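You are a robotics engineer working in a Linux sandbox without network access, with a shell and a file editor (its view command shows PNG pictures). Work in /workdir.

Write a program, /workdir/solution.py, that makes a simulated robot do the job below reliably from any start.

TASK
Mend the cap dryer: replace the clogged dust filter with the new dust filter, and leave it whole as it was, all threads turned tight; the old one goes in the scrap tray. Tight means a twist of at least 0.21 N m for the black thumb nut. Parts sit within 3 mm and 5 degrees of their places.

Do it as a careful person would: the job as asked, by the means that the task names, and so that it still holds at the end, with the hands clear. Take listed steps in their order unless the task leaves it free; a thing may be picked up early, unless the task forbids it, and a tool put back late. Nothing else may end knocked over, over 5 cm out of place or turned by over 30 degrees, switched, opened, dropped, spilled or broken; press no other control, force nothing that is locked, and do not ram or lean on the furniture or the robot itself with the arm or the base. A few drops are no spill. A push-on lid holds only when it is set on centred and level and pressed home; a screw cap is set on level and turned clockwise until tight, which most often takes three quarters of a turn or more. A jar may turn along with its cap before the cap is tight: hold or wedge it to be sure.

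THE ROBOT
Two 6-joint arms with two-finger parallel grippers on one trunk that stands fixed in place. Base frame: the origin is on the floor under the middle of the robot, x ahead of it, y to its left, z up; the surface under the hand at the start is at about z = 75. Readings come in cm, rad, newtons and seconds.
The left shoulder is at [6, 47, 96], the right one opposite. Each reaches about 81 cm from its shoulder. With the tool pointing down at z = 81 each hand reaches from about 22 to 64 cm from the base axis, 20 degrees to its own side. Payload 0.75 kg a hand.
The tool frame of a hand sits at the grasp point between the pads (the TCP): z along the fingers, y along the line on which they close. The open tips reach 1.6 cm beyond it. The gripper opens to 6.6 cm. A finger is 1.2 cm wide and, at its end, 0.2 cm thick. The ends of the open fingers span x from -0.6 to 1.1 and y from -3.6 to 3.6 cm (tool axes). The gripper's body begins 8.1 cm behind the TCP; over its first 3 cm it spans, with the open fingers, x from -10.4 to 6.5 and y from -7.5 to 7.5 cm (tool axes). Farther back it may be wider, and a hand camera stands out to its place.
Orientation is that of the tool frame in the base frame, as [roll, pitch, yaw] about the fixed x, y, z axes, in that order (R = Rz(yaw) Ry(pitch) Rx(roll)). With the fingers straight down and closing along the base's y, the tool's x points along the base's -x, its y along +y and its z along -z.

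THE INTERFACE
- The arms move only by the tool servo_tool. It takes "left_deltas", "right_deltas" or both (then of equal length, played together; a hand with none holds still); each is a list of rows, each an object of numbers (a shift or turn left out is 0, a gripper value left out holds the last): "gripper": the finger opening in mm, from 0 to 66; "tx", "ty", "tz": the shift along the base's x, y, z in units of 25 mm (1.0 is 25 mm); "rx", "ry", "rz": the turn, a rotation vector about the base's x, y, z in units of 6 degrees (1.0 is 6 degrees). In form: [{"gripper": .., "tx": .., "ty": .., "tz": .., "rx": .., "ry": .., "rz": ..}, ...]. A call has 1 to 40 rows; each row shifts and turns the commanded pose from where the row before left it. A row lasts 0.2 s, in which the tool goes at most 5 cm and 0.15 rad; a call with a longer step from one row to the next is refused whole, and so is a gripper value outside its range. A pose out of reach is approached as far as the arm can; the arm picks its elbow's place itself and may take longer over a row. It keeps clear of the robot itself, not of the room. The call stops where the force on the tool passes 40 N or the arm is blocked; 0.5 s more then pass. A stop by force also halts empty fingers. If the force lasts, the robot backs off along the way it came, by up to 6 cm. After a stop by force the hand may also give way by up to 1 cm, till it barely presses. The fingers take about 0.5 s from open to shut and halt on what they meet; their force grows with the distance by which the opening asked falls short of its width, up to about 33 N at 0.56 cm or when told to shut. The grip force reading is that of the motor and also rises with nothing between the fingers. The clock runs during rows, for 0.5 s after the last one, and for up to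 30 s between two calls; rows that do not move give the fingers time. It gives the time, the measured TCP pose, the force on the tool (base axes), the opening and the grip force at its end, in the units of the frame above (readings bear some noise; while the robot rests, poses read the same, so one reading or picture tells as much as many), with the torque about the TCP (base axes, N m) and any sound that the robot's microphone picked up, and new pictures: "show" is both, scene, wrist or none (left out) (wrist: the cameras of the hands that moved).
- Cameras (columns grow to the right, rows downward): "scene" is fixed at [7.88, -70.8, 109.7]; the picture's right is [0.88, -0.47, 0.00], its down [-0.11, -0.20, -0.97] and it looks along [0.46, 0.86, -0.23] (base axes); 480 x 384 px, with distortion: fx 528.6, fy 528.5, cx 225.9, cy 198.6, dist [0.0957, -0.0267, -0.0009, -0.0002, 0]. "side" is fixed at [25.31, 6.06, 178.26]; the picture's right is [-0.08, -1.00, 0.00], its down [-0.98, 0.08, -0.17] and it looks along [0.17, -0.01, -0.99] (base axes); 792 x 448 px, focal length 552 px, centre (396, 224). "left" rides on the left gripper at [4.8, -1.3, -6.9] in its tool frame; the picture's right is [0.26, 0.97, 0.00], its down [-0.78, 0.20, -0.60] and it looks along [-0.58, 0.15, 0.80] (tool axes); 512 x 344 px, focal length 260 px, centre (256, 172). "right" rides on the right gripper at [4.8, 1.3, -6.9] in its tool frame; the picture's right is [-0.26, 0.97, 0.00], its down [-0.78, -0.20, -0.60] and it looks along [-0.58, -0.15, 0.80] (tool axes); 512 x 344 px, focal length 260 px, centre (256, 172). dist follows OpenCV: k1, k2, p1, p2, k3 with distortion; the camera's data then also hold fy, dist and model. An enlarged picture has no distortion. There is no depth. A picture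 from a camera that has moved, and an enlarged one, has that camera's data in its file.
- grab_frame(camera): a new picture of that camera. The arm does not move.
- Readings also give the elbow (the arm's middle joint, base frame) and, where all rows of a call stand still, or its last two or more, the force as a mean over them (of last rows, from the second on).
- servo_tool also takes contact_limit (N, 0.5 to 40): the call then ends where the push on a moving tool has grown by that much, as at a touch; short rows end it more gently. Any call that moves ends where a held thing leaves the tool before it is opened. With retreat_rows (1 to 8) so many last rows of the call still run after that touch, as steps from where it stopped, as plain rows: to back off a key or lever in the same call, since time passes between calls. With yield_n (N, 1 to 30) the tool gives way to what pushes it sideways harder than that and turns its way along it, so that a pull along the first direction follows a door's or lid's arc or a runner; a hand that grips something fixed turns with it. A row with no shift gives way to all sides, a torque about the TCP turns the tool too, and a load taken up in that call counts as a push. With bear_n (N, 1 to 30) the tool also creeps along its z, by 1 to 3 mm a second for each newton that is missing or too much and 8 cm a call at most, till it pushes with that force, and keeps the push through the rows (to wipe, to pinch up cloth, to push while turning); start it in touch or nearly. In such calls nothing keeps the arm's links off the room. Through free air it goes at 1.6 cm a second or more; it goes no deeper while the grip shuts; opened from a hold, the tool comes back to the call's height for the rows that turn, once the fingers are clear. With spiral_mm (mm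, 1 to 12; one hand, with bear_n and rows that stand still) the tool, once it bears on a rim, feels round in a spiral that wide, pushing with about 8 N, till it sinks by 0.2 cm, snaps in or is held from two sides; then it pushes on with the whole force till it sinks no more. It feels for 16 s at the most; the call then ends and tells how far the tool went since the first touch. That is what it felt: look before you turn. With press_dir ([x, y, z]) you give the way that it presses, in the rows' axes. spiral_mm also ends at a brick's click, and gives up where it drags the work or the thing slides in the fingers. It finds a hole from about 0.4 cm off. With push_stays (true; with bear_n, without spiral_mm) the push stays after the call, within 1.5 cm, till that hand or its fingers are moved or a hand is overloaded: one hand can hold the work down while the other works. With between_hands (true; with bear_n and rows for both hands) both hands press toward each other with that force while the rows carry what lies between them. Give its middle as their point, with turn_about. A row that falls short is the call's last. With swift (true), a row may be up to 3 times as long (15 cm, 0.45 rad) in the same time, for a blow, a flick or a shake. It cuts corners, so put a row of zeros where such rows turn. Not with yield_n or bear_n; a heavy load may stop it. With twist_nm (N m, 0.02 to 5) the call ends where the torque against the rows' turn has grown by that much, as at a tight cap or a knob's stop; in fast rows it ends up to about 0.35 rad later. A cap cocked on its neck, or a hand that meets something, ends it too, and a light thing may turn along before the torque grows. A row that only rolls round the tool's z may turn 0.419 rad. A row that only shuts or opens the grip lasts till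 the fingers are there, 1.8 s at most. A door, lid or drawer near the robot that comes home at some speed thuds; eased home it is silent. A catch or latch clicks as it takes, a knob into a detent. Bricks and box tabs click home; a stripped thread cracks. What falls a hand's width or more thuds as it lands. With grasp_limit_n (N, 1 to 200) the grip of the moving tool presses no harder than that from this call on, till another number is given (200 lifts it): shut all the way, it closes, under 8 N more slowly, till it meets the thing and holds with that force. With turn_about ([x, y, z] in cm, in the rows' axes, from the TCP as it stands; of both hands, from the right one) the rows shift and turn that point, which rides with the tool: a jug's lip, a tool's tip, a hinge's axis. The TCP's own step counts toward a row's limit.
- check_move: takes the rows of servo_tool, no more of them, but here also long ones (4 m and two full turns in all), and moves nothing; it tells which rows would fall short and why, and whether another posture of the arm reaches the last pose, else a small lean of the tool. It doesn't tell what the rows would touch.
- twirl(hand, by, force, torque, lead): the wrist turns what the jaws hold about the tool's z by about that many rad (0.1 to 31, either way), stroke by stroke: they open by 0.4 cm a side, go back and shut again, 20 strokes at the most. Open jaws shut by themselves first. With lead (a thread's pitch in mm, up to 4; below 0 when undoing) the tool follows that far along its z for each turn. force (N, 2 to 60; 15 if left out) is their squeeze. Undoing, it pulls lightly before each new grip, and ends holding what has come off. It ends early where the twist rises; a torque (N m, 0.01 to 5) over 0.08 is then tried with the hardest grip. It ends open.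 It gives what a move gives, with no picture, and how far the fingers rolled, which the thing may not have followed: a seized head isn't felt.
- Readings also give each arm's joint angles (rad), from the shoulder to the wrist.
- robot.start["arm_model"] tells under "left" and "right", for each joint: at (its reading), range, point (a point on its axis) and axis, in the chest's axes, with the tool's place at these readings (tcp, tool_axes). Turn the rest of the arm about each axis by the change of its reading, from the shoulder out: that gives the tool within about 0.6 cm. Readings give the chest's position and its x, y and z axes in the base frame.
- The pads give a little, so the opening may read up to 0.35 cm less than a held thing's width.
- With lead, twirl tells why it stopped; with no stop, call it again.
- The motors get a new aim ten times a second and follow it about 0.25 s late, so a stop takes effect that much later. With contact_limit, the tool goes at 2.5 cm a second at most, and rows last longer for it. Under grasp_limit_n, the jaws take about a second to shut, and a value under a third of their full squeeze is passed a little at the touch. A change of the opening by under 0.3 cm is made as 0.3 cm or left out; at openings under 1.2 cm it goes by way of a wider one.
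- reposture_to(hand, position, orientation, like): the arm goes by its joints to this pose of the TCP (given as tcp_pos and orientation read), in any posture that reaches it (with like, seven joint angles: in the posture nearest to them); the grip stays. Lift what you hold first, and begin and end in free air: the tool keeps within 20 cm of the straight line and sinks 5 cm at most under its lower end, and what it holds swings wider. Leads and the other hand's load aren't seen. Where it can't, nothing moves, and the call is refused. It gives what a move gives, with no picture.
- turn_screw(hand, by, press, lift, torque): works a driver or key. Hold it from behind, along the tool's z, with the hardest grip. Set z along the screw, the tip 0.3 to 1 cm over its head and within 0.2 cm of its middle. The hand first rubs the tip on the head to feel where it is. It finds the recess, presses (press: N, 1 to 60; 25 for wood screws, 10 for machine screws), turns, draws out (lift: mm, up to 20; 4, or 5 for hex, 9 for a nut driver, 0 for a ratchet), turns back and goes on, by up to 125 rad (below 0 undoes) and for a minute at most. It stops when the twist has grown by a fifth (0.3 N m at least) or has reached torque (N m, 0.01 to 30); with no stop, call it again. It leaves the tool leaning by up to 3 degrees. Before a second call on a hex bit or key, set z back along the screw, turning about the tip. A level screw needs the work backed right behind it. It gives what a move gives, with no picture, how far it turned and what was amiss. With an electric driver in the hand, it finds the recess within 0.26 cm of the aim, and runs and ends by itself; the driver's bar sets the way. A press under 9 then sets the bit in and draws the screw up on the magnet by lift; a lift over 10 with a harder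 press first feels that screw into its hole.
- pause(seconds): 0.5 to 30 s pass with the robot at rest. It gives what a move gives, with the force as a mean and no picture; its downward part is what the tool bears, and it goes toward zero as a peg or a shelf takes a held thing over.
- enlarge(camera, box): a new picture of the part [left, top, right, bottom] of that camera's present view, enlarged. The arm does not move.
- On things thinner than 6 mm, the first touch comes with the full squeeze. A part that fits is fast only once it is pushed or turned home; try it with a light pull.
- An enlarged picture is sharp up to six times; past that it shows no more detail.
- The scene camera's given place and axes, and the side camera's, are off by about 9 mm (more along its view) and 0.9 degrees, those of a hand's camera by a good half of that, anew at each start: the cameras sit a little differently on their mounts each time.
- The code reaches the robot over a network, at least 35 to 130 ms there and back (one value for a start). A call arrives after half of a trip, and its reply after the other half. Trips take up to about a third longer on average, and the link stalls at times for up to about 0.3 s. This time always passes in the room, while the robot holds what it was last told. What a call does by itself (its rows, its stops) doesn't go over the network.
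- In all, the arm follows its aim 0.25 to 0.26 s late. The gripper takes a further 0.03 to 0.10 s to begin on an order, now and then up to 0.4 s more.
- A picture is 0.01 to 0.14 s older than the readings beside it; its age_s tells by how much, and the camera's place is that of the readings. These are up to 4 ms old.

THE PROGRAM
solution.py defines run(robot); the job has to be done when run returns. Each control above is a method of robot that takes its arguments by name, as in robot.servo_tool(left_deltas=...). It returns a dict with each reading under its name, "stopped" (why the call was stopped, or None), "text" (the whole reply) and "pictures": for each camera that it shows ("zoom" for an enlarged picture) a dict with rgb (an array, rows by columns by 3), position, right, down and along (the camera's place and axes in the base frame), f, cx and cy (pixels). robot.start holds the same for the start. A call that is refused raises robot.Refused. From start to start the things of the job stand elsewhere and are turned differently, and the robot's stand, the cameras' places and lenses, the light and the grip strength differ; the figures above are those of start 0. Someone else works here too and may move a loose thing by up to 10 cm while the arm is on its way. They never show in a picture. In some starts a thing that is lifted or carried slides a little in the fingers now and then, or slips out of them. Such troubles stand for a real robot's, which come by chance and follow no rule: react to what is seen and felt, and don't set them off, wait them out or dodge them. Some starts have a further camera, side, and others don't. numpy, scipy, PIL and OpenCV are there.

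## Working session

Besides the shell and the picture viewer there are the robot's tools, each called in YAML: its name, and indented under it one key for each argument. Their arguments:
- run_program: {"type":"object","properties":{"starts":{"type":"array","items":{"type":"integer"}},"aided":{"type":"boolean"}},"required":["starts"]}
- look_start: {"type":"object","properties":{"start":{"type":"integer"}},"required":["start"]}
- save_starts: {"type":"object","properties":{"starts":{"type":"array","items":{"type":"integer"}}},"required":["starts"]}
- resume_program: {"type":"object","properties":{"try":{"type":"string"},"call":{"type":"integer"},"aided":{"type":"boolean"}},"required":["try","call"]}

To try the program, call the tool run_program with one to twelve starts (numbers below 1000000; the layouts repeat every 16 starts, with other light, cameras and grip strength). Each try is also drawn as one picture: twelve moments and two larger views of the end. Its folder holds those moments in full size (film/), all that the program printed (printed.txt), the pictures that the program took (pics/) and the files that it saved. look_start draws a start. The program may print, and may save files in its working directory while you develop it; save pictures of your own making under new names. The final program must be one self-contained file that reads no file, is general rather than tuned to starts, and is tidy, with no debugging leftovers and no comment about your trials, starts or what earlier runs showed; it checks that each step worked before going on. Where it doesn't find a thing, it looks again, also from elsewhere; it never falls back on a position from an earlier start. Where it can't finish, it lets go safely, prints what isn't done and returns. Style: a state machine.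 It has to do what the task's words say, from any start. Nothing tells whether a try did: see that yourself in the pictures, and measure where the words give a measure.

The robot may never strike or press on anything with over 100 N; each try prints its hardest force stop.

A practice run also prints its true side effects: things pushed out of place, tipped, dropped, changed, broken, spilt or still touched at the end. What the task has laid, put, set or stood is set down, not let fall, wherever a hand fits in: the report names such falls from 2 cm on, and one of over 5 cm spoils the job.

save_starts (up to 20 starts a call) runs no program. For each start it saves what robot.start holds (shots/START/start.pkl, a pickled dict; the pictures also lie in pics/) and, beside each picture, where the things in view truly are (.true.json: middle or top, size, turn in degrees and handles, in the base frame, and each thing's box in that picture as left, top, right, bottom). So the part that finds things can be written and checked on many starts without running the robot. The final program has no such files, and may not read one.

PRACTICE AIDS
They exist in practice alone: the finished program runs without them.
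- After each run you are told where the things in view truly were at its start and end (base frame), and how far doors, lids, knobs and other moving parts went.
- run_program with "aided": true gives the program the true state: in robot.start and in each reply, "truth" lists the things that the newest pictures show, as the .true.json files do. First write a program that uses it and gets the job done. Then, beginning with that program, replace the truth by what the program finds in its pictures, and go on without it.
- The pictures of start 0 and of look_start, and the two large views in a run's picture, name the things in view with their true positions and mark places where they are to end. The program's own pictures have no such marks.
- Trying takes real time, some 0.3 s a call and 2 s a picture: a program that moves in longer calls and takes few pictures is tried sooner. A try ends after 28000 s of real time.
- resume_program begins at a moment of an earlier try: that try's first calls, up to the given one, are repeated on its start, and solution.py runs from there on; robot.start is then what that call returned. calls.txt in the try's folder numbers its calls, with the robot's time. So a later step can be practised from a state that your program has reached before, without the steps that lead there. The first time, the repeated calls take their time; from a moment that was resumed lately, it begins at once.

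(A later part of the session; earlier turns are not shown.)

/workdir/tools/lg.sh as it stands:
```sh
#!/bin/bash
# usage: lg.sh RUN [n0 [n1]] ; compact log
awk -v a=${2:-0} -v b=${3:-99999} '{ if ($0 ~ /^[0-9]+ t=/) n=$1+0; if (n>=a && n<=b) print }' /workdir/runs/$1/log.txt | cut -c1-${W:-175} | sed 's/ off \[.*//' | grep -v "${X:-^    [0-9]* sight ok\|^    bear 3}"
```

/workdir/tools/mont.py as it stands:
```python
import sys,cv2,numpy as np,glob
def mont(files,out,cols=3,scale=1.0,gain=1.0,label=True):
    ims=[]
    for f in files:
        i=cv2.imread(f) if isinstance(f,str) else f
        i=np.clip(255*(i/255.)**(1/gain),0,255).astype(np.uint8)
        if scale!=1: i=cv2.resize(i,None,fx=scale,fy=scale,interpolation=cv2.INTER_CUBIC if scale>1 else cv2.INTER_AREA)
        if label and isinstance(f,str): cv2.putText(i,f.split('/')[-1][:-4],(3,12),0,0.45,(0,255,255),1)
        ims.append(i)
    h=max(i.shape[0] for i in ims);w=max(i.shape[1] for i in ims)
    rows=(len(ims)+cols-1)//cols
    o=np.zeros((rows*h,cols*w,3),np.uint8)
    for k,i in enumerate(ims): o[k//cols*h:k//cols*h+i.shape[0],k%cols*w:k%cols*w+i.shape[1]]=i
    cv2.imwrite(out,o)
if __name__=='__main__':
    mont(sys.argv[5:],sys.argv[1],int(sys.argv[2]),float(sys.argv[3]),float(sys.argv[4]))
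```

```bash
cd /workdir && W=150 X='sight ok\|^    bear 3\|inspect_hold\|steer\|pressed\|find_loose\|APPROACH\|GRASP\| LIFT\|CARRY\| PLAN\|SET_DOWN\|RELEASE\|genexpr\|SEAT\|DRAW_OFF' tools/lg.sh 039_start93 | grep -v "wind\|hangs" ; grep -c hangs runs/039_start93/log.txt; W=150 tools/lg.sh 039_start74 935 | grep "wind\|wrench\|CHOOSE\|strokes"
```

```text
0 t=0 real=0 SURVEY dome cage 
    mount 0.92 [0.21 0.04 0.28] [0.3 0.2 0. ]
    15 find_dryer 0.68/231 [-0.09 -0.09  0.01] [-2.  -0.3  1.8] at [41.66 27.64 75.81] tilt 0.3 1.0s
    15 find_dryer 0.71/246 [-0.83  1.04 -0.12] [0.6 1.7 1.9] at [41.71 27.59 75.68] tilt 0.7 1.0s
    15 find_dryer 0.32/110 [-0.81  1.41 -0.11] [ 0.9  1.4 -0.9] at [43.29 25.22 75.69] tilt 9.3 0.9s
    mount 0.89 [-0.04  0.65 -0.33] [-0.3 -0.   0.2]
    28 sight FAILED 0.00/0 tool rel [0. 0. 0.] [0. 0. 0.] dryer [41.51 28.16 75.81] 121.7
28 t=50 real=53 CHOOSE dome cage [([42.2, 27.9, 93.1], -61.0, 0), ([42.2, 27.9, 81.5], -61.0, 0)]
60 t=113 real=123 CHOOSE dome cage [([29.2, -1.8, 79.7], 28.0, 0), ([42.2, 27.9, 81.5], -61.0, 0)]
60 t=113 real=123 CHOOSE first thumb nut [([38.2, 35.0, 82.5], -61.0, 0), ([46.2, 20.7, 82.5], -61.0, 0), ([42.2, 27.9, 81.5], -61.0, 0)]
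60 t=113 real=123 UNSCREW first thumb nut 
    strokes left lean 8
168 t=394 real=375 CHOOSE first thumb nut [([38.2, 35.0, 82.5], -61.0, 0), ([23.3, 20.5, 76.5], -13.0, 0), ([42.2, 27.8, 81.5], -61.0, 0)]
168 t=394 real=375 CHOOSE second thumb nut [([38.2, 35.0, 82.5], -61.0, 0), ([23.3, 20.5, 76.5], -13.0, 0), ([42.2, 27.8, 81.5], -61.0, 0)]
168 t=394 real=375 UNSCREW second thumb nut 
    strokes left lean 14
282 t=689 real=670 CHOOSE second thumb nut [([32.2, 23.4, 76.5], 111.0, 0), ([23.3, 20.5, 76.5], -13.0, 0), ([41.4, 28.8, 81.5], -61.0, 0)]
282 t=689 real=670 CHOOSE air hood [([41.5, 28.9, 88.0], -61.0, 0), ([41.4, 28.8, 81.5], -61.0, 0)]
313 t=738 real=715 CHOOSE air hood [([44.9, 8.6, 82.5], -15.0, 0), ([41.4, 28.8, 81.5], -61.0, 0)]
313 t=738 real=715 CHOOSE filter guard [([41.4, 28.9, 86.6], -61.0, 0), ([41.4, 28.8, 81.5], -61.0, 0)]
342 t=786 real=755 CHOOSE filter guard [([27.8, 13.9, 76.6], 106.0, 0), ([41.4, 28.8, 81.5], -61.0, 0)]
342 t=786 real=755 CHOOSE charcoal filter [([41.4, 28.9, 84.8], -61.0, 0), ([41.4, 28.8, 81.5], -61.0, 0)]
373 t=832 real=799 CHOOSE charcoal filter [([49.3, 37.4, 76.8], 1.0, 0), ([41.4, 28.8, 81.5], -61.0, 0)]
373 t=832 real=799 CHOOSE clogged dust filter [([41.4, 28.8, 82.5], -61.0, 0), ([41.4, 28.8, 81.5], -61.0, 0)]
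406 t=882 real=847 CHOOSE clogged dust filter [([46.0, -6.4, 77.4], 14.0, 0), ([41.4, 28.8, 81.5], -61.0, 0)]
406 t=882 real=847 CHOOSE new dust filter [([27.0, 30.6, 77.0], -89.0, 0), ([41.4, 28.8, 81.5], -61.0, 0)]
446 t=942 real=904 CHOOSE new dust filter [([41.4, 28.9, 82.5], 26.0, 0), ([41.4, 28.8, 81.5], -61.0, 0)]
446 t=942 real=904 CHOOSE charcoal filter [([49.3, 37.4, 76.8], 1.0, 0), ([41.4, 28.8, 81.5], -61.0, 0)]
486 t=997 real=953 CHOOSE charcoal filter [([41.4, 28.8, 84.8], -60.0, 0), ([41.4, 28.8, 81.5], -61.0, 0)]
486 t=997 real=953 CHOOSE filter guard [([27.8, 13.9, 76.6], 106.0, 0), ([41.4, 28.8, 81.5], -61.0, 0)]
    ! call 523 stopped in row 8 (left hand): it sank and bears again, or is held from two sides; the commanded pose is now the measured one []
    bear 4.0 4 t: 1059.9
528 t=1064 real=1011 CHOOSE filter guard [([41.3, 28.8, 86.6], -65.0, 0), ([41.4, 28.8, 81.5], -61.0, 0)]
528 t=1064 real=1011 CHOOSE air hood [([44.9, 8.6, 82.5], -15.0, 0), ([41.4, 28.8, 81.5], -61.0, 0)]
569 t=1126 real=1067 CHOOSE air hood [([41.5, 28.8, 88.0], -61.0, 0), ([41.4, 28.8, 81.5], -61.0, 0)]
569 t=1126 real=1067 CHOOSE second thumb nut [([32.2, 23.4, 76.5], 111.0, 0), ([23.3, 20.5, 76.5], -13.0, 0), ([41.4, 28.8, 81.5], -61.0, 0)]
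    ! call 600 stopped in row 8 (left hand): it sank and bears again, or is held from two sides; the commanded pose is now the measured one []
    bear 4.0 4 t: 1179.5
605 t=1183 real=1119 CHOOSE second thumb nut [([37.3, 36.0, 83.1], -109.0, 0), ([23.3, 20.5, 76.5], -13.0, 0), ([41.3, 28.9, 81.5], -61.0, 0)]
605 t=1183 real=1119 SCREW second thumb nut 
    strokes left lean 11
662 t=1417 real=1315 TIGHTEN second thumb nut 
    wrench () 0.3349088650996851
676 t=1433 real=1333 CHOOSE second thumb nut [([37.2, 36.2, 82.5], -134.0, 0), ([23.3, 20.6, 76.5], -13.0, 0), ([41.3, 29.0, 81.5], -61.0, 0)]
676 t=1433 real=1333 CHOOSE first thumb nut [([37.2, 36.2, 82.5], -134.0, 0), ([23.3, 20.6, 76.5], -13.0, 0), ([41.3, 29.0, 81.5], -61.0, 0)]
    ! call 711 stopped in row 8 (left hand): it sank and bears again, or is held from two sides; the commanded pose is now the measured one []
    bear 4.0 4 t: 1485.3
716 t=1489 real=1382 CHOOSE first thumb nut [([37.2, 36.2, 82.5], -134.0, 0), ([45.2, 21.9, 83.1], 45.0, 0), ([41.2, 29.1, 81.5], -61.0, 0)]
716 t=1489 real=1382 SCREW first thumb nut 
    strokes left lean 8
780 t=1738 real=1592 TIGHTEN first thumb nut 
    wrench () 0.3400995648863163
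    792 see_nut 0.59/51 [-0.17  0.02  0.04] [-0.  -0.1  0. ] at [42.32 22.3  82.08] tilt 0.1 0.2s
796 t=1755 real=1609 CHOOSE first thumb nut [([36.4, 37.4, 82.5], -141.0, 0), ([42.5, 22.2, 82.5], 13.0, 0), ([39.4, 29.8, 81.5], -68.0, 0)]
796 t=1755 real=1609 CHOOSE dome cage [([29.1, -1.6, 79.7], 28.0, 0), ([39.4, 29.8, 81.5], -68.0, 0)]
    ! call 833 stopped in row 8 (left hand): it sank and bears again, or is held from two sides; the commanded pose is now the measured one []
    bear 4.0 4 t: 1819.1
844 t=1829 real=1679 CHOOSE dome cage [([39.6, 29.7, 93.1], -68.0, 0), ([39.4, 29.8, 81.5], -68.0, 0)]
844 t=1829 real=1679 FINISH  
The new dust filter is in, the dryer is whole with both nuts tight, and the old filter is in the tray.
9
935 t=1917 real=1811 CHOOSE first thumb nut [([35.4, 7.0, 82.5], 173.0, 0), ([45.8, -5.6, 83.1], -83.0, 0), ([40.6, 0.7, 81.5], -51.0, 0)]
    strokes right lean 8
    wind [0.8 1. ] {'play': 0.0} out 6.08 rise 0.62 nut-axis [ 0.26 -0.    0.34] [0.01 0.02 0.1 ] droop 0.03 t 1951 [45.9, -5.6, 83.1] -128.0 
    wind [0.8] {'play': 0.0} out 5.58 rise 0.68 nut-axis [ 0.02 -0.05 -0.3 ] [ 0.07 -0.07  0.04] droop 0.22 t 1968 [45.8, -5.7, 83.0] 53.0 
    wind [0.8] {'play': 0.4} out 5.08 rise 0.61 nut-axis [0.21 0.04 0.32] [ 0.18  0.16 -0.11] droop 0.17 t 1986 [45.7, -5.9, 83.0] -128.0 
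    wind [0.8] {'play': 0.4} out 4.58 rise 0.59 nut-axis [-0.36  0.08 -0.09] [0.06 0.13 0.33] droop 0.18 t 2002 [45.6, -6.1, 82.9] 51.0 
    wind [0.8] {'play': 0.4} out 4.08 rise 0.56 nut-axis [-0.3   0.03  0.03] [-0.3   0.03  0.03] droop 0.03 t 2018 [46.0, -5.9, 82.9] -130.0 
    wind [0.8] {'play': 0.4} out 3.58 rise 0.49 nut-axis [-0.18  0.23 -0.35] [0.06 0.5  0.2 ] droop -0.01 t 2036 [45.7, -6.2, 82.8] 53.0 
    wind [0.8] {'play': 0.4} out 3.08 rise 0.46 nut-axis [-0.67  0.08 -0.1 ] [-0.32 -0.    0.07] droop 0.22 t 2052 [45.6, -6.3, 82.8] -129.0 
    wind [0.8] {'play': 0.4} out 2.58 rise 0.42 nut-axis [-0.02  0.19  0.42] [-0.24 -0.1   0.05] droop 0.11 t 2068 [45.8, -6.4, 82.7] 52.0 
    wind [0.8] {'play': 0.4} out 2.08 rise 0.38 nut-axis [-0.33 -0.   -0.25] [-0.33 -0.   -0.25] droop 0.02 t 2084 [45.8, -6.4, 82.7] -129.0 
    wind [0.8] {'play': 0.4} out 1.58 rise 0.34 nut-axis [-0.31  0.07 -0.19] [-0.31  0.07 -0.19] droop 0.09 t 2098 [45.8, -6.4, 82.6] 52.0 
    wind [0.8] {'play': 0.4} out 1.08 rise 0.28 nut-axis [-0.19  0.16  0.1 ] [-0.19  0.16  0.1 ] droop 0.13 t 2112 [45.6, -6.7, 82.6] -128.0 
    wind [0.8] {'play': 0.4} out 0.58 rise 0.23 nut-axis [-0.59 -0.06  0.07] [-0.23  0.02  0.12] droop -0.07 t 2130 [46.0, -6.5, 82.5] 49.0 
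    wind [0.8] {'play': 0.4} out 0.08 rise 0.19 nut-axis [-0.41  0.08 -0.43] [-0.17  0.1   0.1 ] droop 0.08 t 2146 [45.4, -6.8, 82.5] -102.0 
    wind [0.8] {'play': 0.4} out 0.08 rise 0.13 nut-axis [-0.5  -0.22  0.27] [-0.26 -0.17  0.1 ] droop 0.08 t 2162 [45.0, -7.2, 82.5] -118.0 STOPPED
    wrench () 0.36010865235779843
1035 t=2183 real=2023 CHOOSE first thumb nut [([35.9, 6.4, 82.5], 168.0, 0), ([45.0, -7.2, 82.5], -118.0, 0), ([40.4, -0.4, 81.5], -56.0, 0)]
1035 t=2183 real=2023 CHOOSE dome cage [([32.4, -13.8, 79.7], -74.0, 0), ([40.4, -0.4, 81.5], -56.0, 0)]
1090 t=2266 real=2099 CHOOSE dome cage [([40.5, -0.4, 93.1], -55.0, 0), ([40.4, -0.4, 81.5], -56.0, 0)]
```

```bash
cd /workdir && rm -f v/m.png; python3 tools/mont.py v/m.png 2 0.8 1.0 runs/039_start74/o0446.jpg runs/039_start74/o0453.jpg runs/039_start74/o0618.jpg runs/039_start74/o0743.jpg; W=150 tools/lg.sh 039_start93 716 796 | grep wind
```

```text
    wind [0.8 1. ] {'play': 0.0} out 6.08 rise 0.62 nut-axis [0.12 0.15 0.07] [ 0.15 -0.12  0.15] droop 0.23 t 1527 [45.2, 21.9, 83.1] 6.0 
    wind [0.8] {'play': 0.0} out 5.58 rise 0.63 nut-axis [-0.02  0.07  0.06] [0.22 0.05 0.05] droop 0.23 t 1544 [45.2, 22.0, 83.0] -160.0 
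    wind [0.8] {'play': 0.4} out 5.08 rise 0.60 nut-axis [ 0.15 -0.33 -0.02] [0.38 0.04 0.01] droop 0.10 t 1561 [45.0, 21.9, 83.0] 21.0 
    wind [0.8] {'play': 0.4} out 4.58 rise 0.56 nut-axis [ 0.62  0.16 -0.3 ] [ 0.46 -0.02 -0.02] droop 0.07 t 1578 [45.0, 22.0, 82.9] -160.0 
    wind [0.8] {'play': 0.4} out 4.08 rise 0.52 nut-axis [ 0.41 -0.24 -0.07] [ 0.41 -0.24 -0.07] droop 0.07 t 1594 [45.0, 22.0, 82.9] 19.0 
    wind [0.8] {'play': 0.4} out 3.58 rise 0.48 nut-axis [ 0.43 -0.12  0.02] [ 0.43 -0.12  0.02] droop -0.00 t 1610 [44.9, 22.0, 82.8] -157.0 
    wind [0.8] {'play': 0.4} out 3.08 rise 0.43 nut-axis [ 0.75 -0.17 -0.16] [0.6  0.01 0.05] droop 0.00 t 1626 [44.9, 22.0, 82.8] 23.0 
    wind [0.8] {'play': 0.4} out 2.58 rise 0.36 nut-axis [ 0.68 -0.23 -0.03] [ 0.68 -0.23 -0.03] droop 0.00 t 1641 [44.9, 22.0, 82.7] -160.0 
    wind [0.8] {'play': 0.4} out 2.08 rise 0.29 nut-axis [ 0.56  0.06 -0.05] [ 0.56  0.06 -0.05] droop 0.09 t 1657 [44.9, 22.0, 82.7] 20.0 
    wind [0.8] {'play': 0.4} out 1.58 rise 0.24 nut-axis [0.45 0.07 0.13] [0.45 0.07 0.13] droop 0.01 t 1673 [44.9, 22.0, 82.6] -158.0 
    wind [0.8] {'play': 0.4} out 1.08 rise 0.21 nut-axis [ 0.76 -0.03 -0.17] [ 0.76 -0.03 -0.17] droop -0.07 t 1688 [44.9, 22.0, 82.6] 23.0 
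    wind [0.8] {'play': 0.4} out 0.58 rise 0.17 nut-axis [ 0.73 -0.11 -0.15] [ 0.73 -0.11 -0.15] droop -0.08 t 1705 [44.9, 22.0, 82.5] -161.0 
    wind [0.8] {'play': 0.4} out 0.08 rise 0.11 nut-axis [ 0.61  0.01 -0.08] [ 0.61  0.01 -0.08] droop -0.08 t 1720 [44.9, 22.0, 82.5] 30.0 
    wind [0.8] {'play': 0.4} out -0.42 rise 0.08 nut-axis [ 0.49 -0.13  0.  ] [ 0.49 -0.13  0.  ] droop -0.05 t 1738 [42.5, 22.2, 82.5] 21.0 
```

View /workdir/v/m.png

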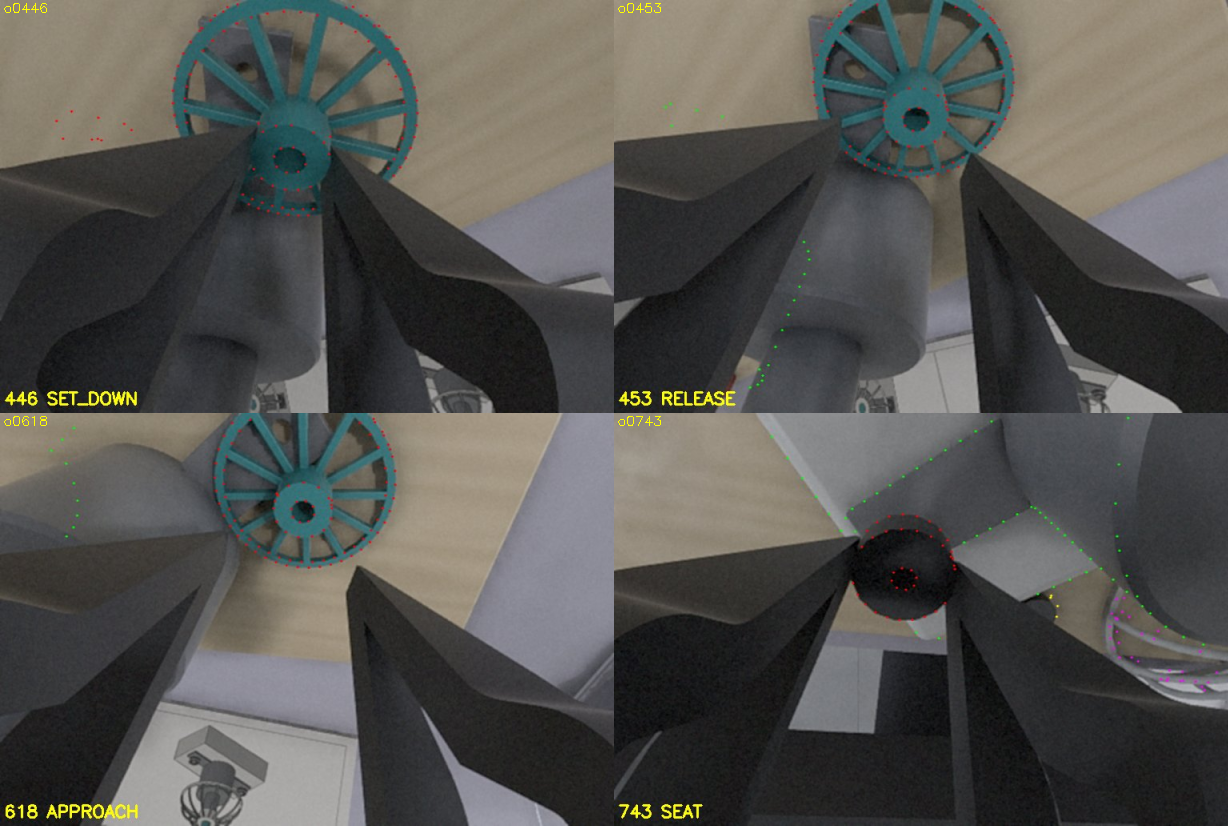

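```bash
cd /workdir && grep -H '!!!' runs/0[2-3]*/log.txt | sed 's/runs\///; s/\/log.txt:/ /; s/t=.*RECOVER//; s/!!!!!!//' | cut -c1-140 | tail -50; echo; for r in runs/03[4-9]_*; do echo $r $(tail -1 $r/log.txt | cut -c1-40) $(grep -c . $r/log.txt); done; cat runs/039_start74/printed.txt | tail -5; ls runs/039_start74 | grep -v '^[osv][0-9]'
```

```text
028_start4 148 t=284 real=225 GIVE_UP dome cage  the dome cage isn't where it was
029_start4 460  clogged dust filter  the tray isn't where it was
029_start4 466  clogged dust filter  the tray isn't where it was
030_start3 66  dome cage  the dome cage isn't where it was
030_start3 192  second thumb nut  the second thumb nut doesn't come off
030_start3 235  second thumb nut  the second thumb nut doesn't come off
030_start3 283  second thumb nut  the second thumb nut doesn't come off
030_start3 336  second thumb nut  the fingers missed the second thumb nut
030_start4 121  first thumb nut  the first thumb nut doesn't come off
030_start4 173  first thumb nut  the first thumb nut doesn't come off
030_start4 190 t=466 real=352 GIVE_UP first thumb nut  the first thumb nut can't be found
033_start3 78  first thumb nut  the first thumb nut doesn't show on its stud
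033_start3 93  first thumb nut  the first thumb nut doesn't show on its stud
033_start3 108  first thumb nut  the first thumb nut doesn't show on its stud
033_start3 123  first thumb nut  the first thumb nut doesn't show on its stud
033_start4 75  first thumb nut  the first thumb nut doesn't show on its stud
033_start4 90  first thumb nut  the first thumb nut doesn't show on its stud
033_start4 106  first thumb nut  the first thumb nut doesn't show on its stud
033_start4 122  first thumb nut  the first thumb nut doesn't show on its stud
034_start3 1115  dome cage  stopped in row 5 (left hand): the force on the tool changed by as much as was asked; the commanded pose now lies
034_start3 1124  dome cage  stopped in row 5 (left hand): the force on the tool changed by as much as was asked; the commanded pose now lies
034_start3 1134  dome cage  stopped in row 5 (left hand): the force on the tool changed by as much as was asked; the commanded pose now lies
035_start16 483  new dust filter  the new dust filter doesn't find its seat
035_start16 624  air hood  the air hood doesn't find its seat
035_start27 147  first thumb nut  the first thumb nut doesn't show on its stud
035_start27 163 t=423 real=338 GIVE_UP first thumb nut  the first thumb nut can't be found
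037_start17 175  first thumb nut  there is no place for the first thumb nut
037_start17 179  first thumb nut  stopped in row 4 (left hand): the force on the tool passed its limit at 40 N (the readings are from after 
037_start17 183  first thumb nut  stopped in row 3 (left hand): the force on the tool passed its limit at 40 N (the readings are from after 
037_start17 187  first thumb nut  stopped in row 3 (left hand): the force on the tool passed its limit at 40 N (the readings are from after 
037_start17 191  first thumb nut  stopped in row 3 (left hand): the force on the tool passed its limit at 40 N (the readings are from after 
037_start17 195  first thumb nut  stopped in row 3 (left hand): the force on the tool passed its limit at 40 N (the readings are from after 
037_start17 196  first thumb nut  stopped in row 3 (left hand): the held thing left the tool; the commanded pose is now the measured one
037_start17 298  first thumb nut  there is no place for the first thumb nut
037_start17 298  first thumb nut  a pose is out of the left arm's reach
037_start27 140  first thumb nut  stopped in row 3 (left hand): the held thing left the tool; the commanded pose is now the measured one
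037_start27 183  first thumb nut  there is no place for the first thumb nut
037_start27 186  first thumb nut  there is no place for the first thumb nut
037_start27 189  first thumb nut  there is no place for the first thumb nut
037_start27 192  first thumb nut  there is no place for the first thumb nut
037_start27 195  first thumb nut  there is no place for the first thumb nut
037_start27 198  first thumb nut  there is no place for the first thumb nut
037_start27 201  first thumb nut  there is no place for the first thumb nut
037_start27 204  first thumb nut  there is no place for the first thumb nut
038_start27 557  clogged dust filter  the tray has moved
039_start54 153  first thumb nut  stopped in row 3 (right hand): the held thing left the tool; the commanded pose is now the measured one
039_start54 192  first thumb nut  stopped in row 1 (right hand): the held thing left the tool; the commanded pose is now the measured one
039_start74 146  first thumb nut  the fingers missed the first thumb nut
039_start74 660  air hood  the air hood isn't where it was
039_start74 748  second thumb nut  the second thumb nut doesn't find its seat

runs/034_start3 The new dust filter is in, the dryer is 474
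runs/034_start4 The new dust filter is in, the dryer is 436
runs/035_start16 The new dust filter is in, the dryer is 427
runs/035_start27 Stopped, because the first thumb nut can 68
runs/036_start8
runs/037_start17 298 t=654 real=696 RECOVER first thumb n 154
runs/037_start27 204 t=458 real=390 RECOVER first thumb n 100
runs/038_start17 The new dust filter is in, the dryer is 441
runs/038_start27 The new dust filter is in, the dryer is 507
runs/039_start34 The new dust filter is in, the dryer is 446
runs/039_start54 The new dust filter is in, the dryer is 445
runs/039_start74 The new dust filter is in, the dryer is 481
runs/039_start93 The new dust filter is in, the dryer is 411
    wrench () 0.30171951409389575
    wrench () 0.36010865235779843
1090 t=2266 real=2099 FINISH  
The new dust filter is in, the dryer is whole with both nuts tight, and the old filter is in the tray.

calls.txt
film
film.png
log.txt
pics
printed.txt
rows.txt
solution.pytail: cannot open 'runs/036_start8/log.txt' for reading: No such file or directory
grep: runs/036_start8/log.txt: No such file or directory
```

```bash
cd /workdir && cat src/c_vision.py
```

```text
# ---------------------------------------------------------------- pictures, and fitting solids to their edges


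class Camera:
    """A camera at the pose T (right, down, along), with the solids that screen its view."""

    def __init__(self, picture, T, screens=()):
        self.f, self.centre = float(picture["f"]), np.array([picture["cx"], picture["cy"]], float)
        self.size = np.array(picture["rgb"].shape[1::-1], float)
        self.T, self.screens = T, list(screens)

    @property
    def eye(self):
        return self.T[:3, 3]

    def project(self, points):
        local = (np.asarray(points, float) - self.eye) @ self.T[:3, :3]
        depth = np.maximum(local[..., 2:], 0.05)
        return self.f * local[..., :2] / depth + self.centre, depth[..., 0]

    def rays(self, pixels):
        pixels = np.asarray(pixels, float)
        local = np.concatenate([(pixels - self.centre) / self.f, np.ones(pixels.shape[:-1] + (1,))], axis=-1)
        return local @ self.T[:3, :3].T

    def on_level(self, pixels, z):
        rays = self.rays(pixels)
        return self.eye + rays * ((z - self.eye[2]) / np.minimum(rays[..., 2:], -1e-3))

    def inside(self, pixels):
        return ((pixels > 3) & (pixels < self.size - 3)).all(axis=-1)

    def shows(self, points, others=()):
        pixels, depth = self.project(points)
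        return self.inside(pixels) & (depth > 2) & ~hidden(list(others) + self.screens, self.eye, points, 0.1)

    def silhouette(self, thing, spacing=5.0):
        """Samples of the edges that the thing turns to the camera, about so many pixels apart."""
        rows = thing.outline(self.eye, spacing * max(norm(self.eye - thing.T[:3, 3]), 8.0) / self.f)
        return rows[~thing.hides(self.eye, rows[:, :3], -0.04)]

    def outline(self, thing, others=()):
        rows = self.silhouette(thing)
        return rows[self.shows(rows[:, :3], others)]

    def normals(self, rows):
        """Pixels of edge samples, and the edges' outward normals in the picture."""
        pixels = self.project(rows[:, :3])[0]
        along = unit(self.project(rows[:, :3] + 0.01 * rows[:, 3:6])[0] - pixels)
        across = np.c_[-along[:, 1], along[:, 0]]
        outward = self.project(rows[:, :3] + 0.01 * rows[:, 6:9])[0] - pixels
        return pixels, across * np.where((outward * across).sum(axis=1) < 0, -1, 1)[:, None]

    def slopes(self, points, normals, pivot):
        """How the points' pixels move along their normals as the points shift and turn about the pivot."""
        pixels, depth = self.project(points)
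        local = np.c_[self.f * normals, -((pixels - self.centre) * normals).sum(axis=1)] / depth[:, None]
        g = local @ self.T[:3, :3].T
        return np.c_[g, np.cross(points - pivot, g)]

    def expected_spread(self, thing, spread, others=()):
        """The covariance of the thing's twist that a picture from here would leave."""
        rows = self.outline(thing, others)
        J = self.slopes(rows[:, :3], self.normals(rows)[1], thing.T[:3, 3])
        return inv(inv(spread) + 0.1 * J.T @ J)


class View(Camera):
    """A camera with its picture: as lightness and two colour tones, and as a field of edges at twice their angle."""

    def __init__(self, picture, T, screens=()):
        super().__init__(picture, T, screens)
        self.rgb = picture["rgb"]
        r, g, b = cv2.split(np.sqrt(self.rgb.astype(np.float32) + 4))
        light = (r + g + b) / 3
        self.tones = cv2.merge([cv2.GaussianBlur(light, (0, 0), 0.7),
                                cv2.GaussianBlur(10 * (r - b) / light, (0, 0), 1.2),
                                cv2.GaussianBlur(6 * (r + b - 2 * g) / light, (0, 0), 1.2)])
        smooth = cv2.GaussianBlur(self.tones, (0, 0), 1.0)
        gx, gy = cv2.Sobel(smooth, -1, 1, 0) / 4, cv2.Sobel(smooth, -1, 0, 1) / 4
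        xx, xy, yy = (gx * gx).sum(-1), (gx * gy).sum(-1), (gy * gy).sum(-1)
        self.field = np.dstack([xx - yy, 2 * xy]) / (xx + yy + 0.3 ** 2)[..., None]

    def sample(self, pixels, image=None):
        return cv2.remap(self.tones if image is None else image, (pixels - 0.5).astype(np.float32), None,
                         cv2.INTER_LINEAR, borderMode=cv2.BORDER_REPLICATE)

    def nearest_edges(self, pixels, normals, reach, brighter_outside=False):
        """For each sample the offset of the likeliest edge within reach, and that edge's clarity (0 to 1)."""
        offsets = np.arange(-math.ceil(reach) - 1.5, math.ceil(reach) + 1.6, 0.5)
        line = pixels[:, None] + offsets[None, :, None] * normals[:, None]
        along = np.c_[-normals[:, 1], normals[:, 0]][:, None]
        left, middle, right = (self.sample(line + k * along) for k in (-1.5, 0, 1.5))
        tones = (left + middle + right) / 3
        offsets, change = offsets[3:-3], tones[:, 4:] - tones[:, :-4]
        strength = np.maximum(change[..., 0], 0) if brighter_outside else np.linalg.norm(change, axis=-1)
        before, here, after = strength[:, :-2], strength[:, 1:-1], strength[:, 2:]
        slant = 0.6 * np.linalg.norm(right - left, axis=-1)[:, 3:-3]
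        clarity = np.maximum(here ** 2 - slant ** 2, 0) / (here ** 2 + slant ** 2 + 0.45 ** 2)
        merit = np.where((here >= before) & (here > after), clarity, 0) * np.exp(-(offsets / reach) ** 2)
        k, best = np.arange(len(pixels)), merit.argmax(axis=1)
        a, b, c = before[k, best], here[k, best], after[k, best]
        found = offsets[best] + 0.25 * np.clip((a - c) / np.minimum(a - 2 * b + c, -1e-6), -2, 2)
        return found, np.where((merit[k, best] > 0) & (b > 0.2), clarity[k, best], 0.0)

    def agreement(self, points, normals):
        """How well each set of points lies on edges that have these normals."""
        pixels, (nx, ny) = self.project(points)[0], normals.T
        edges = self.sample(pixels, self.field)
        along = np.maximum(edges[..., 0] * (nx * nx - ny * ny) + edges[..., 1] * 2 * nx * ny, 0)
        return ((along - 0.2) * self.inside(pixels)).sum(axis=-1)


class Fit:
    """A fitted pose, with the share and number of edge samples that agree, and what they tell of its twist."""

    def __init__(self, T, share=0.0, count=0, information=np.zeros((6, 6))):
        self.T, self.share, self.count, self.information = T, share, count, information

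    @property
    def merit(self):
        return self.count * (self.share - 0.25)

    def holds(self, share=0.45, count=20):
        return self.share >= share and self.count >= count


def fit_step(measures, reach, offset, weight, T):
    """One robust least-squares step from T, given (slopes, misses, clarity) for each view."""
    J, miss, clarity = (np.concatenate(column) for column in zip(*measures))
    step = STILL
    for scale in (0.6, 0.4, 0.3, 0.25):
        w = clarity / (1 + ((miss - J @ step) / (scale * reach + 0.1)) ** 2) ** 2
        information = J.T @ (J * w[:, None])
        step = np.linalg.solve(information + weight, J.T @ (w * miss) + weight @ offset)
    agree = (np.abs(miss - J @ step) < 1.0) & (clarity > 0.2)
    return Fit(nudged(T, step), float(agree.mean()), int(agree.sum()), information)


def fit_edges(view, solids, start, prior, spread, others=(), reaches=(6, 4, 3, 2, 2)):
    """Fit the solids' pose to the view's edges; spread is the covariance of its twist about prior."""
    fit = Fit(start)
    for reach in reaches:
        rows = view.outline(Placed(solids, fit.T), others)
        if not len(rows):
            return Fit(fit.T)
        pixels, normals = view.normals(rows)
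        measure = (view.slopes(rows[:, :3], normals, fit.T[:3, 3]), *view.nearest_edges(pixels, normals, reach))
        fit = fit_step([measure], reach, twist_between(fit.T, prior), inv(spread), fit.T)
    return fit


def sketch(view, solids, T, others):
    """Unhidden edge samples of the solids, in the picture or not, and their normals."""
    rows = view.silhouette(Placed(solids, T), 7.0)
    rows = rows[~hidden(list(others) + view.screens, view.eye, rows[:, :3], 0.0)]
    return rows[:, :3], view.normals(rows)[1]


def scan(view, solids, guess, radius, turns=(0.0,), others=(), keep=4):
    """The poses, up to radius beside guess and turned by any of turns, whose outlines lie best on edges."""
    step = 2.5 * norm(view.eye - guess[:3, 3]) / view.f
    axis = step * np.arange(-int(radius / step), int(radius / step) + 1)
    moves = grid(axis, axis, [0.0])
    tiles = np.round(moves / 8) * 8
    score = np.zeros((len(turns), len(moves)))
    for tile in np.unique(tiles, axis=0):
        members = (tiles == tile).all(axis=1)
        for k, turn in enumerate(turns):
            points, normals = sketch(view, solids, shift(*tile) @ guess @ spin("z", turn), others)
            if len(points):
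                score[k, members] = view.agreement(points + (moves[members] - tile)[:, None], normals)
    best = score.max(axis=0)
    plane = best.reshape(len(axis), -1)
    peaks = np.flatnonzero(plane >= cv2.dilate(plane, np.ones((5, 5), np.uint8)))
    return [shift(*moves[k]) @ guess @ spin("z", turns[score[:, k].argmax()])
            for k in peaks[np.argsort(-best[peaks])[:keep]]]


def likely_poses(view, solids, guess, spread, others=(), keep=3):
    """Of many poses drawn from the spread about guess, those whose outlines lie best on edges."""
    points, normals = sketch(view, solids, guess, others)
    if not len(points):
        return []
    draws = np.random.default_rng(0).standard_normal((4000, 6)) @ np.linalg.cholesky(spread).T

    def scores(twists):
        moved = points + twists[:, None, :3] + np.cross(twists[:, None, 3:], points - guess[:3, 3])
        return view.agreement(moved, normals)

    twists = 1.3 * draws
    for scale in (0.4, 0.15):
        twists = (twists[np.argsort(-scores(twists))[:8], None] + scale * draws[:1600].reshape(8, -1, 6)).reshape(-1, 6)
    merit = scores(twists).reshape(8, -1)
    best = twists.reshape(8, -1, 6)[np.arange(8), merit.argmax(axis=1)]
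    return [nudged(guess, twist) for twist in best[np.argsort(-merit.max(axis=1))[:keep]]]


def locate(view, solids, guess, spread, others=(), radius=0.0, turns=(0.0,)):
    """Fits of the solids within the spread about guess, and from a scan round it, the best first."""
    fits = [fit_edges(view, solids, start, guess, spread, others)
            for start in [guess] + likely_poses(view, solids, guess, spread, others)]
    if radius:
        fits += [fit_edges(view, solids, start, start, spread, others)
                 for start in scan(view, solids, guess, radius, turns, others)]
    return sorted(fits, key=lambda fit: -fit.merit)


def find_patch(views, likeness, half, guess, radius, turns, others=()):
    """The level rectangle of that half size, near guess, that best covers what has the likeness (1, not -1).

    Gives its pose, and the mean likeness of what is seen of it.
    """
    step, reach = 0.4, radius + norm(half) + 3
    axis = np.arange(-round(reach / step), round(reach / step) + 1) * step
    points = apply(guess, grid(axis, axis, [0.0]))
    votes, seen = np.zeros((2, len(points)))
    for view in views:
        shown = view.shows(points, others)
        pixels = view.project(points[shown])[0].astype(int)
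        votes[shown] += likeness(view, view.tones[pixels[:, 1], pixels[:, 0]])
        seen += shown
    chart = np.c_[votes / np.maximum(seen, 1), seen > 0].reshape(len(axis), len(axis), 2)
    inner, outer = (tuple(2 * round(h / step) + 1 for h in half[::-1] + rim) for rim in (0.0, 2.0))
    away, best = np.hypot(axis[:, None], axis), (-np.inf,)
    for turn in turns:
        back = cv2.getRotationMatrix2D((len(axis) // 2,) * 2, -math.degrees(turn), 1.0)
        turned = cv2.warpAffine(chart, back, chart.shape[:2])
        within, wider = (cv2.boxFilter(turned, -1, size, normalize=False) for size in (inner, outer))
        spilt = (wider - within).sum(axis=-1) / 2
        score = np.where(away < radius, within[..., 0] - spilt - 3 * away, -np.inf)
        i, j = np.unravel_index(score.argmax(), score.shape)
        if score[i, j] > best[0]:
            cover = within[i, j, 0] / max(within[i, j, 1], 0.2 * np.prod(inner))
            best = (score[i, j], guess @ spin("z", turn) @ shift(axis[i], axis[j]), cover)
    return best[1:]
```

```bash
cd /workdir && ls runs/039_start74/o04[1-4]*.jpg; awk '$1>=414 && $1<=446' runs/039_start74/rows.txt | cut -c1-130; rm -f v/m.png; python3 tools/mont.py v/m.png 3 0.55 1.0 $(ls runs/039_start74/o04[1-4]*.jpg | tail -7 | head -6)
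```

```text
runs/039_start74/o0414.jpg
runs/039_start74/o0422.jpg
runs/039_start74/o0426.jpg
runs/039_start74/o0429.jpg
runs/039_start74/o0433.jpg
runs/039_start74/o0441.jpg
runs/039_start74/o0446.jpg
415 931.0 l 4 [ 0.18  0.28 -1.89  0.29 -0.25  0.32]   | [50.35, 14.43, 88.4] F [0.6, -0.5, 3.7] M [0.15, 0.18, -0.14] w 3.4 q [0.5
416 933.3 l 8 [0. 0. 0. 0. 0. 0.]  {'bear_n': 3.0, 'press_dir': [0, 0, -1]} | [50.46, 14.33, 87.81] F [1.2, -0.4, 6.5] M [0.1, 0.0
417 935.6 l 8 [0. 0. 0. 0. 0. 0.]  {'bear_n': 3.0, 'press_dir': [0, 0, -1]} | [50.46, 14.33, 87.81] F [0.5, -0.8, 5.8] M [0.09, 0.
418 936.8 l 1 [0. 0. 0. 0. 0. 0.] 50.50000000000001 {'grasp_limit_n': 40.0} | [50.45, 14.45, 87.63] F [0.8, -0.1, 1.8] M [-0.09, -
419 938.8 l 7 [ 0.09 -0.02  4.19 -0.32 -0.81 -0.14]   | [50.16, 14.6, 89.9] F [1.4, -2.0, -5.3] M [-0.14, -0.23, 0.13] w 5.0 q [0.
420 939.9 l 2 [-0.01  0.04  1.99  0.05 -0.04 -0.  ]   | [50.32, 14.61, 91.79] F [1.6, -1.9, -5.9] M [-0.18, -0.24, 0.11] w 5.0 q [
421 940.7 l 1 [0. 0. 0. 0. 0. 0.]   | [50.33, 14.62, 91.84] F [1.5, -1.7, -5.5] M [-0.17, -0.19, 0.11] w 5.0 q [0.497, 0.576, 0.0,
423 944.1 l 1 [ 0.05  0.09  1.26 -0.03  0.01  0.11] 36.800000000000004  | [50.44, 14.67, 92.92] F [2.1, -2.3, -6.6] M [-0.17, -0.2
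424 949.2 l 22 [  -8.87  -14.96   -0.87   22.51  -45.53 -135.69] 36.800000000000004  | [41.67, -0.26, 93.77] F [-11.3, 13.4, -2.9]
425 950.1 l 1 [0. 0. 0. 0. 0. 0.]   | [41.7, -0.28, 93.8] F [-11.7, 14.3, -2.5] M [-0.28, -0.1, 0.01] w 3.71 q [0.915, 0.826, 0.0,
427 952.9 l 4 [-0.11 -0.16 -2.07 -2.35 -3.51  0.95]   | [41.61, -0.35, 90.12] F [12.9, -16.8, 0.2] M [0.22, 0.16, -0.02] w 3.71 q 
428 953.7 l 1 [0. 0. 0. 0. 0. 0.]   | [41.64, -0.39, 90.17] F [12.9, -16.0, -1.3] M [0.26, 0.13, -0.01] w 3.71 q [0.927, 0.787, 0.
430 955.8 l 1 [ 0.01  0.08 -0.2  -0.64  0.19  0.42]   | [41.58, -0.37, 89.98] F [12.1, -16.3, -0.6] M [0.29, 0.13, -0.05] w 3.71 q
431 957.1 l 3 [-0.13  0.13 -2.79  1.21  0.87 -0.15]   | [41.42, -0.18, 88.61] F [2.6, -4.3, 2.0] M [0.2, 0.24, 0.03] w 3.71 q [0.9
432 957.9 l 1 [0. 0. 0. 0. 0. 0.]   | [41.42, -0.18, 88.56] F [2.6, -4.6, 1.6] M [0.18, 0.21, -0.04] w 3.71 q [0.927, 0.777, 0.0, 
434 960.1 l 1 [ 0.2  -0.25  0.13 -0.04  0.12 -0.27]   | [41.58, -0.45, 88.81] F [-9.8, 11.8, -1.6] M [-0.17, -0.19, 0.0] w 3.71 q 
435 960.9 l 1 [-0.11  0.2  -0.27  0.34  0.06 -0.36]   | [41.5, -0.3, 88.36] F [4.6, -5.3, 1.7] M [0.29, 0.1, -0.02] w 3.71 q [0.92
436 961.8 l 1 [ 0.08 -0.12  0.43 -0.25 -0.35  0.14]   | [41.58, -0.34, 88.76] F [-6.9, 10.5, -0.9] M [-0.28, -0.09, -0.01] w 3.71 
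437 962.8 l 1 [0. 0. 0. 0. 0. 0.] 0.0 {'grasp_limit_n': 40.0} | [41.59, -0.36, 88.78] F [-5.0, 7.6, 0.1] M [-0.07, 0.05, 0.01] w 2
438 963.9 l 2 [ 0.13 -0.11  2.03 -0.84 -0.66  0.01]   | [41.59, -0.41, 89.55] F [-2.7, 3.4, -4.1] M [-0.12, -0.22, 0.02] w 2.09 q 
439 965.5 l 5 [ 0.02  0.01  2.45 -0.21 -0.14  0.09]   | [41.62, -0.43, 91.48] F [1.7, -3.3, -5.1] M [-0.22, -0.17, -0.01] w 2.09 q
440 966.4 l 1 [0. 0. 0. 0. 0. 0.]   | [41.62, -0.43, 91.53] F [2.5, -3.4, -6.2] M [-0.2, -0.16, -0.01] w 2.09 q [0.927, 0.782, 0.0
442 970.1 l 3 [-0.49  0.59  4.03  0.01 -0.01 -0.07]   | [41.26, 0.04, 95.54] F [3.0, -3.4, -5.8] M [-0.2, -0.17, -0.01] w 2.09 q [
443 973.7 l 15 [10.2  28.49 -0.54  1.75 -0.05 -6.76]   | [51.45, 28.41, 96.29] F [7.6, -3.4, -2.1] M [0.05, -0.05, -0.01] w 2.09 q
444 976.0 l 8 [ -0.25  -0.01 -16.46   1.7    1.27  -0.49]   | [51.18, 28.43, 81.49] F [1.9, 0.0, 3.5] M [0.03, 0.26, -0.02] w 2.09
445 976.8 l 1 [0. 0. 0. 0. 0. 0.]   | [51.15, 28.41, 81.36] F [0.1, 0.9, 3.6] M [0.04, 0.28, -0.01] w 2.09 q [0.344, 0.569, 0.0, 1
```

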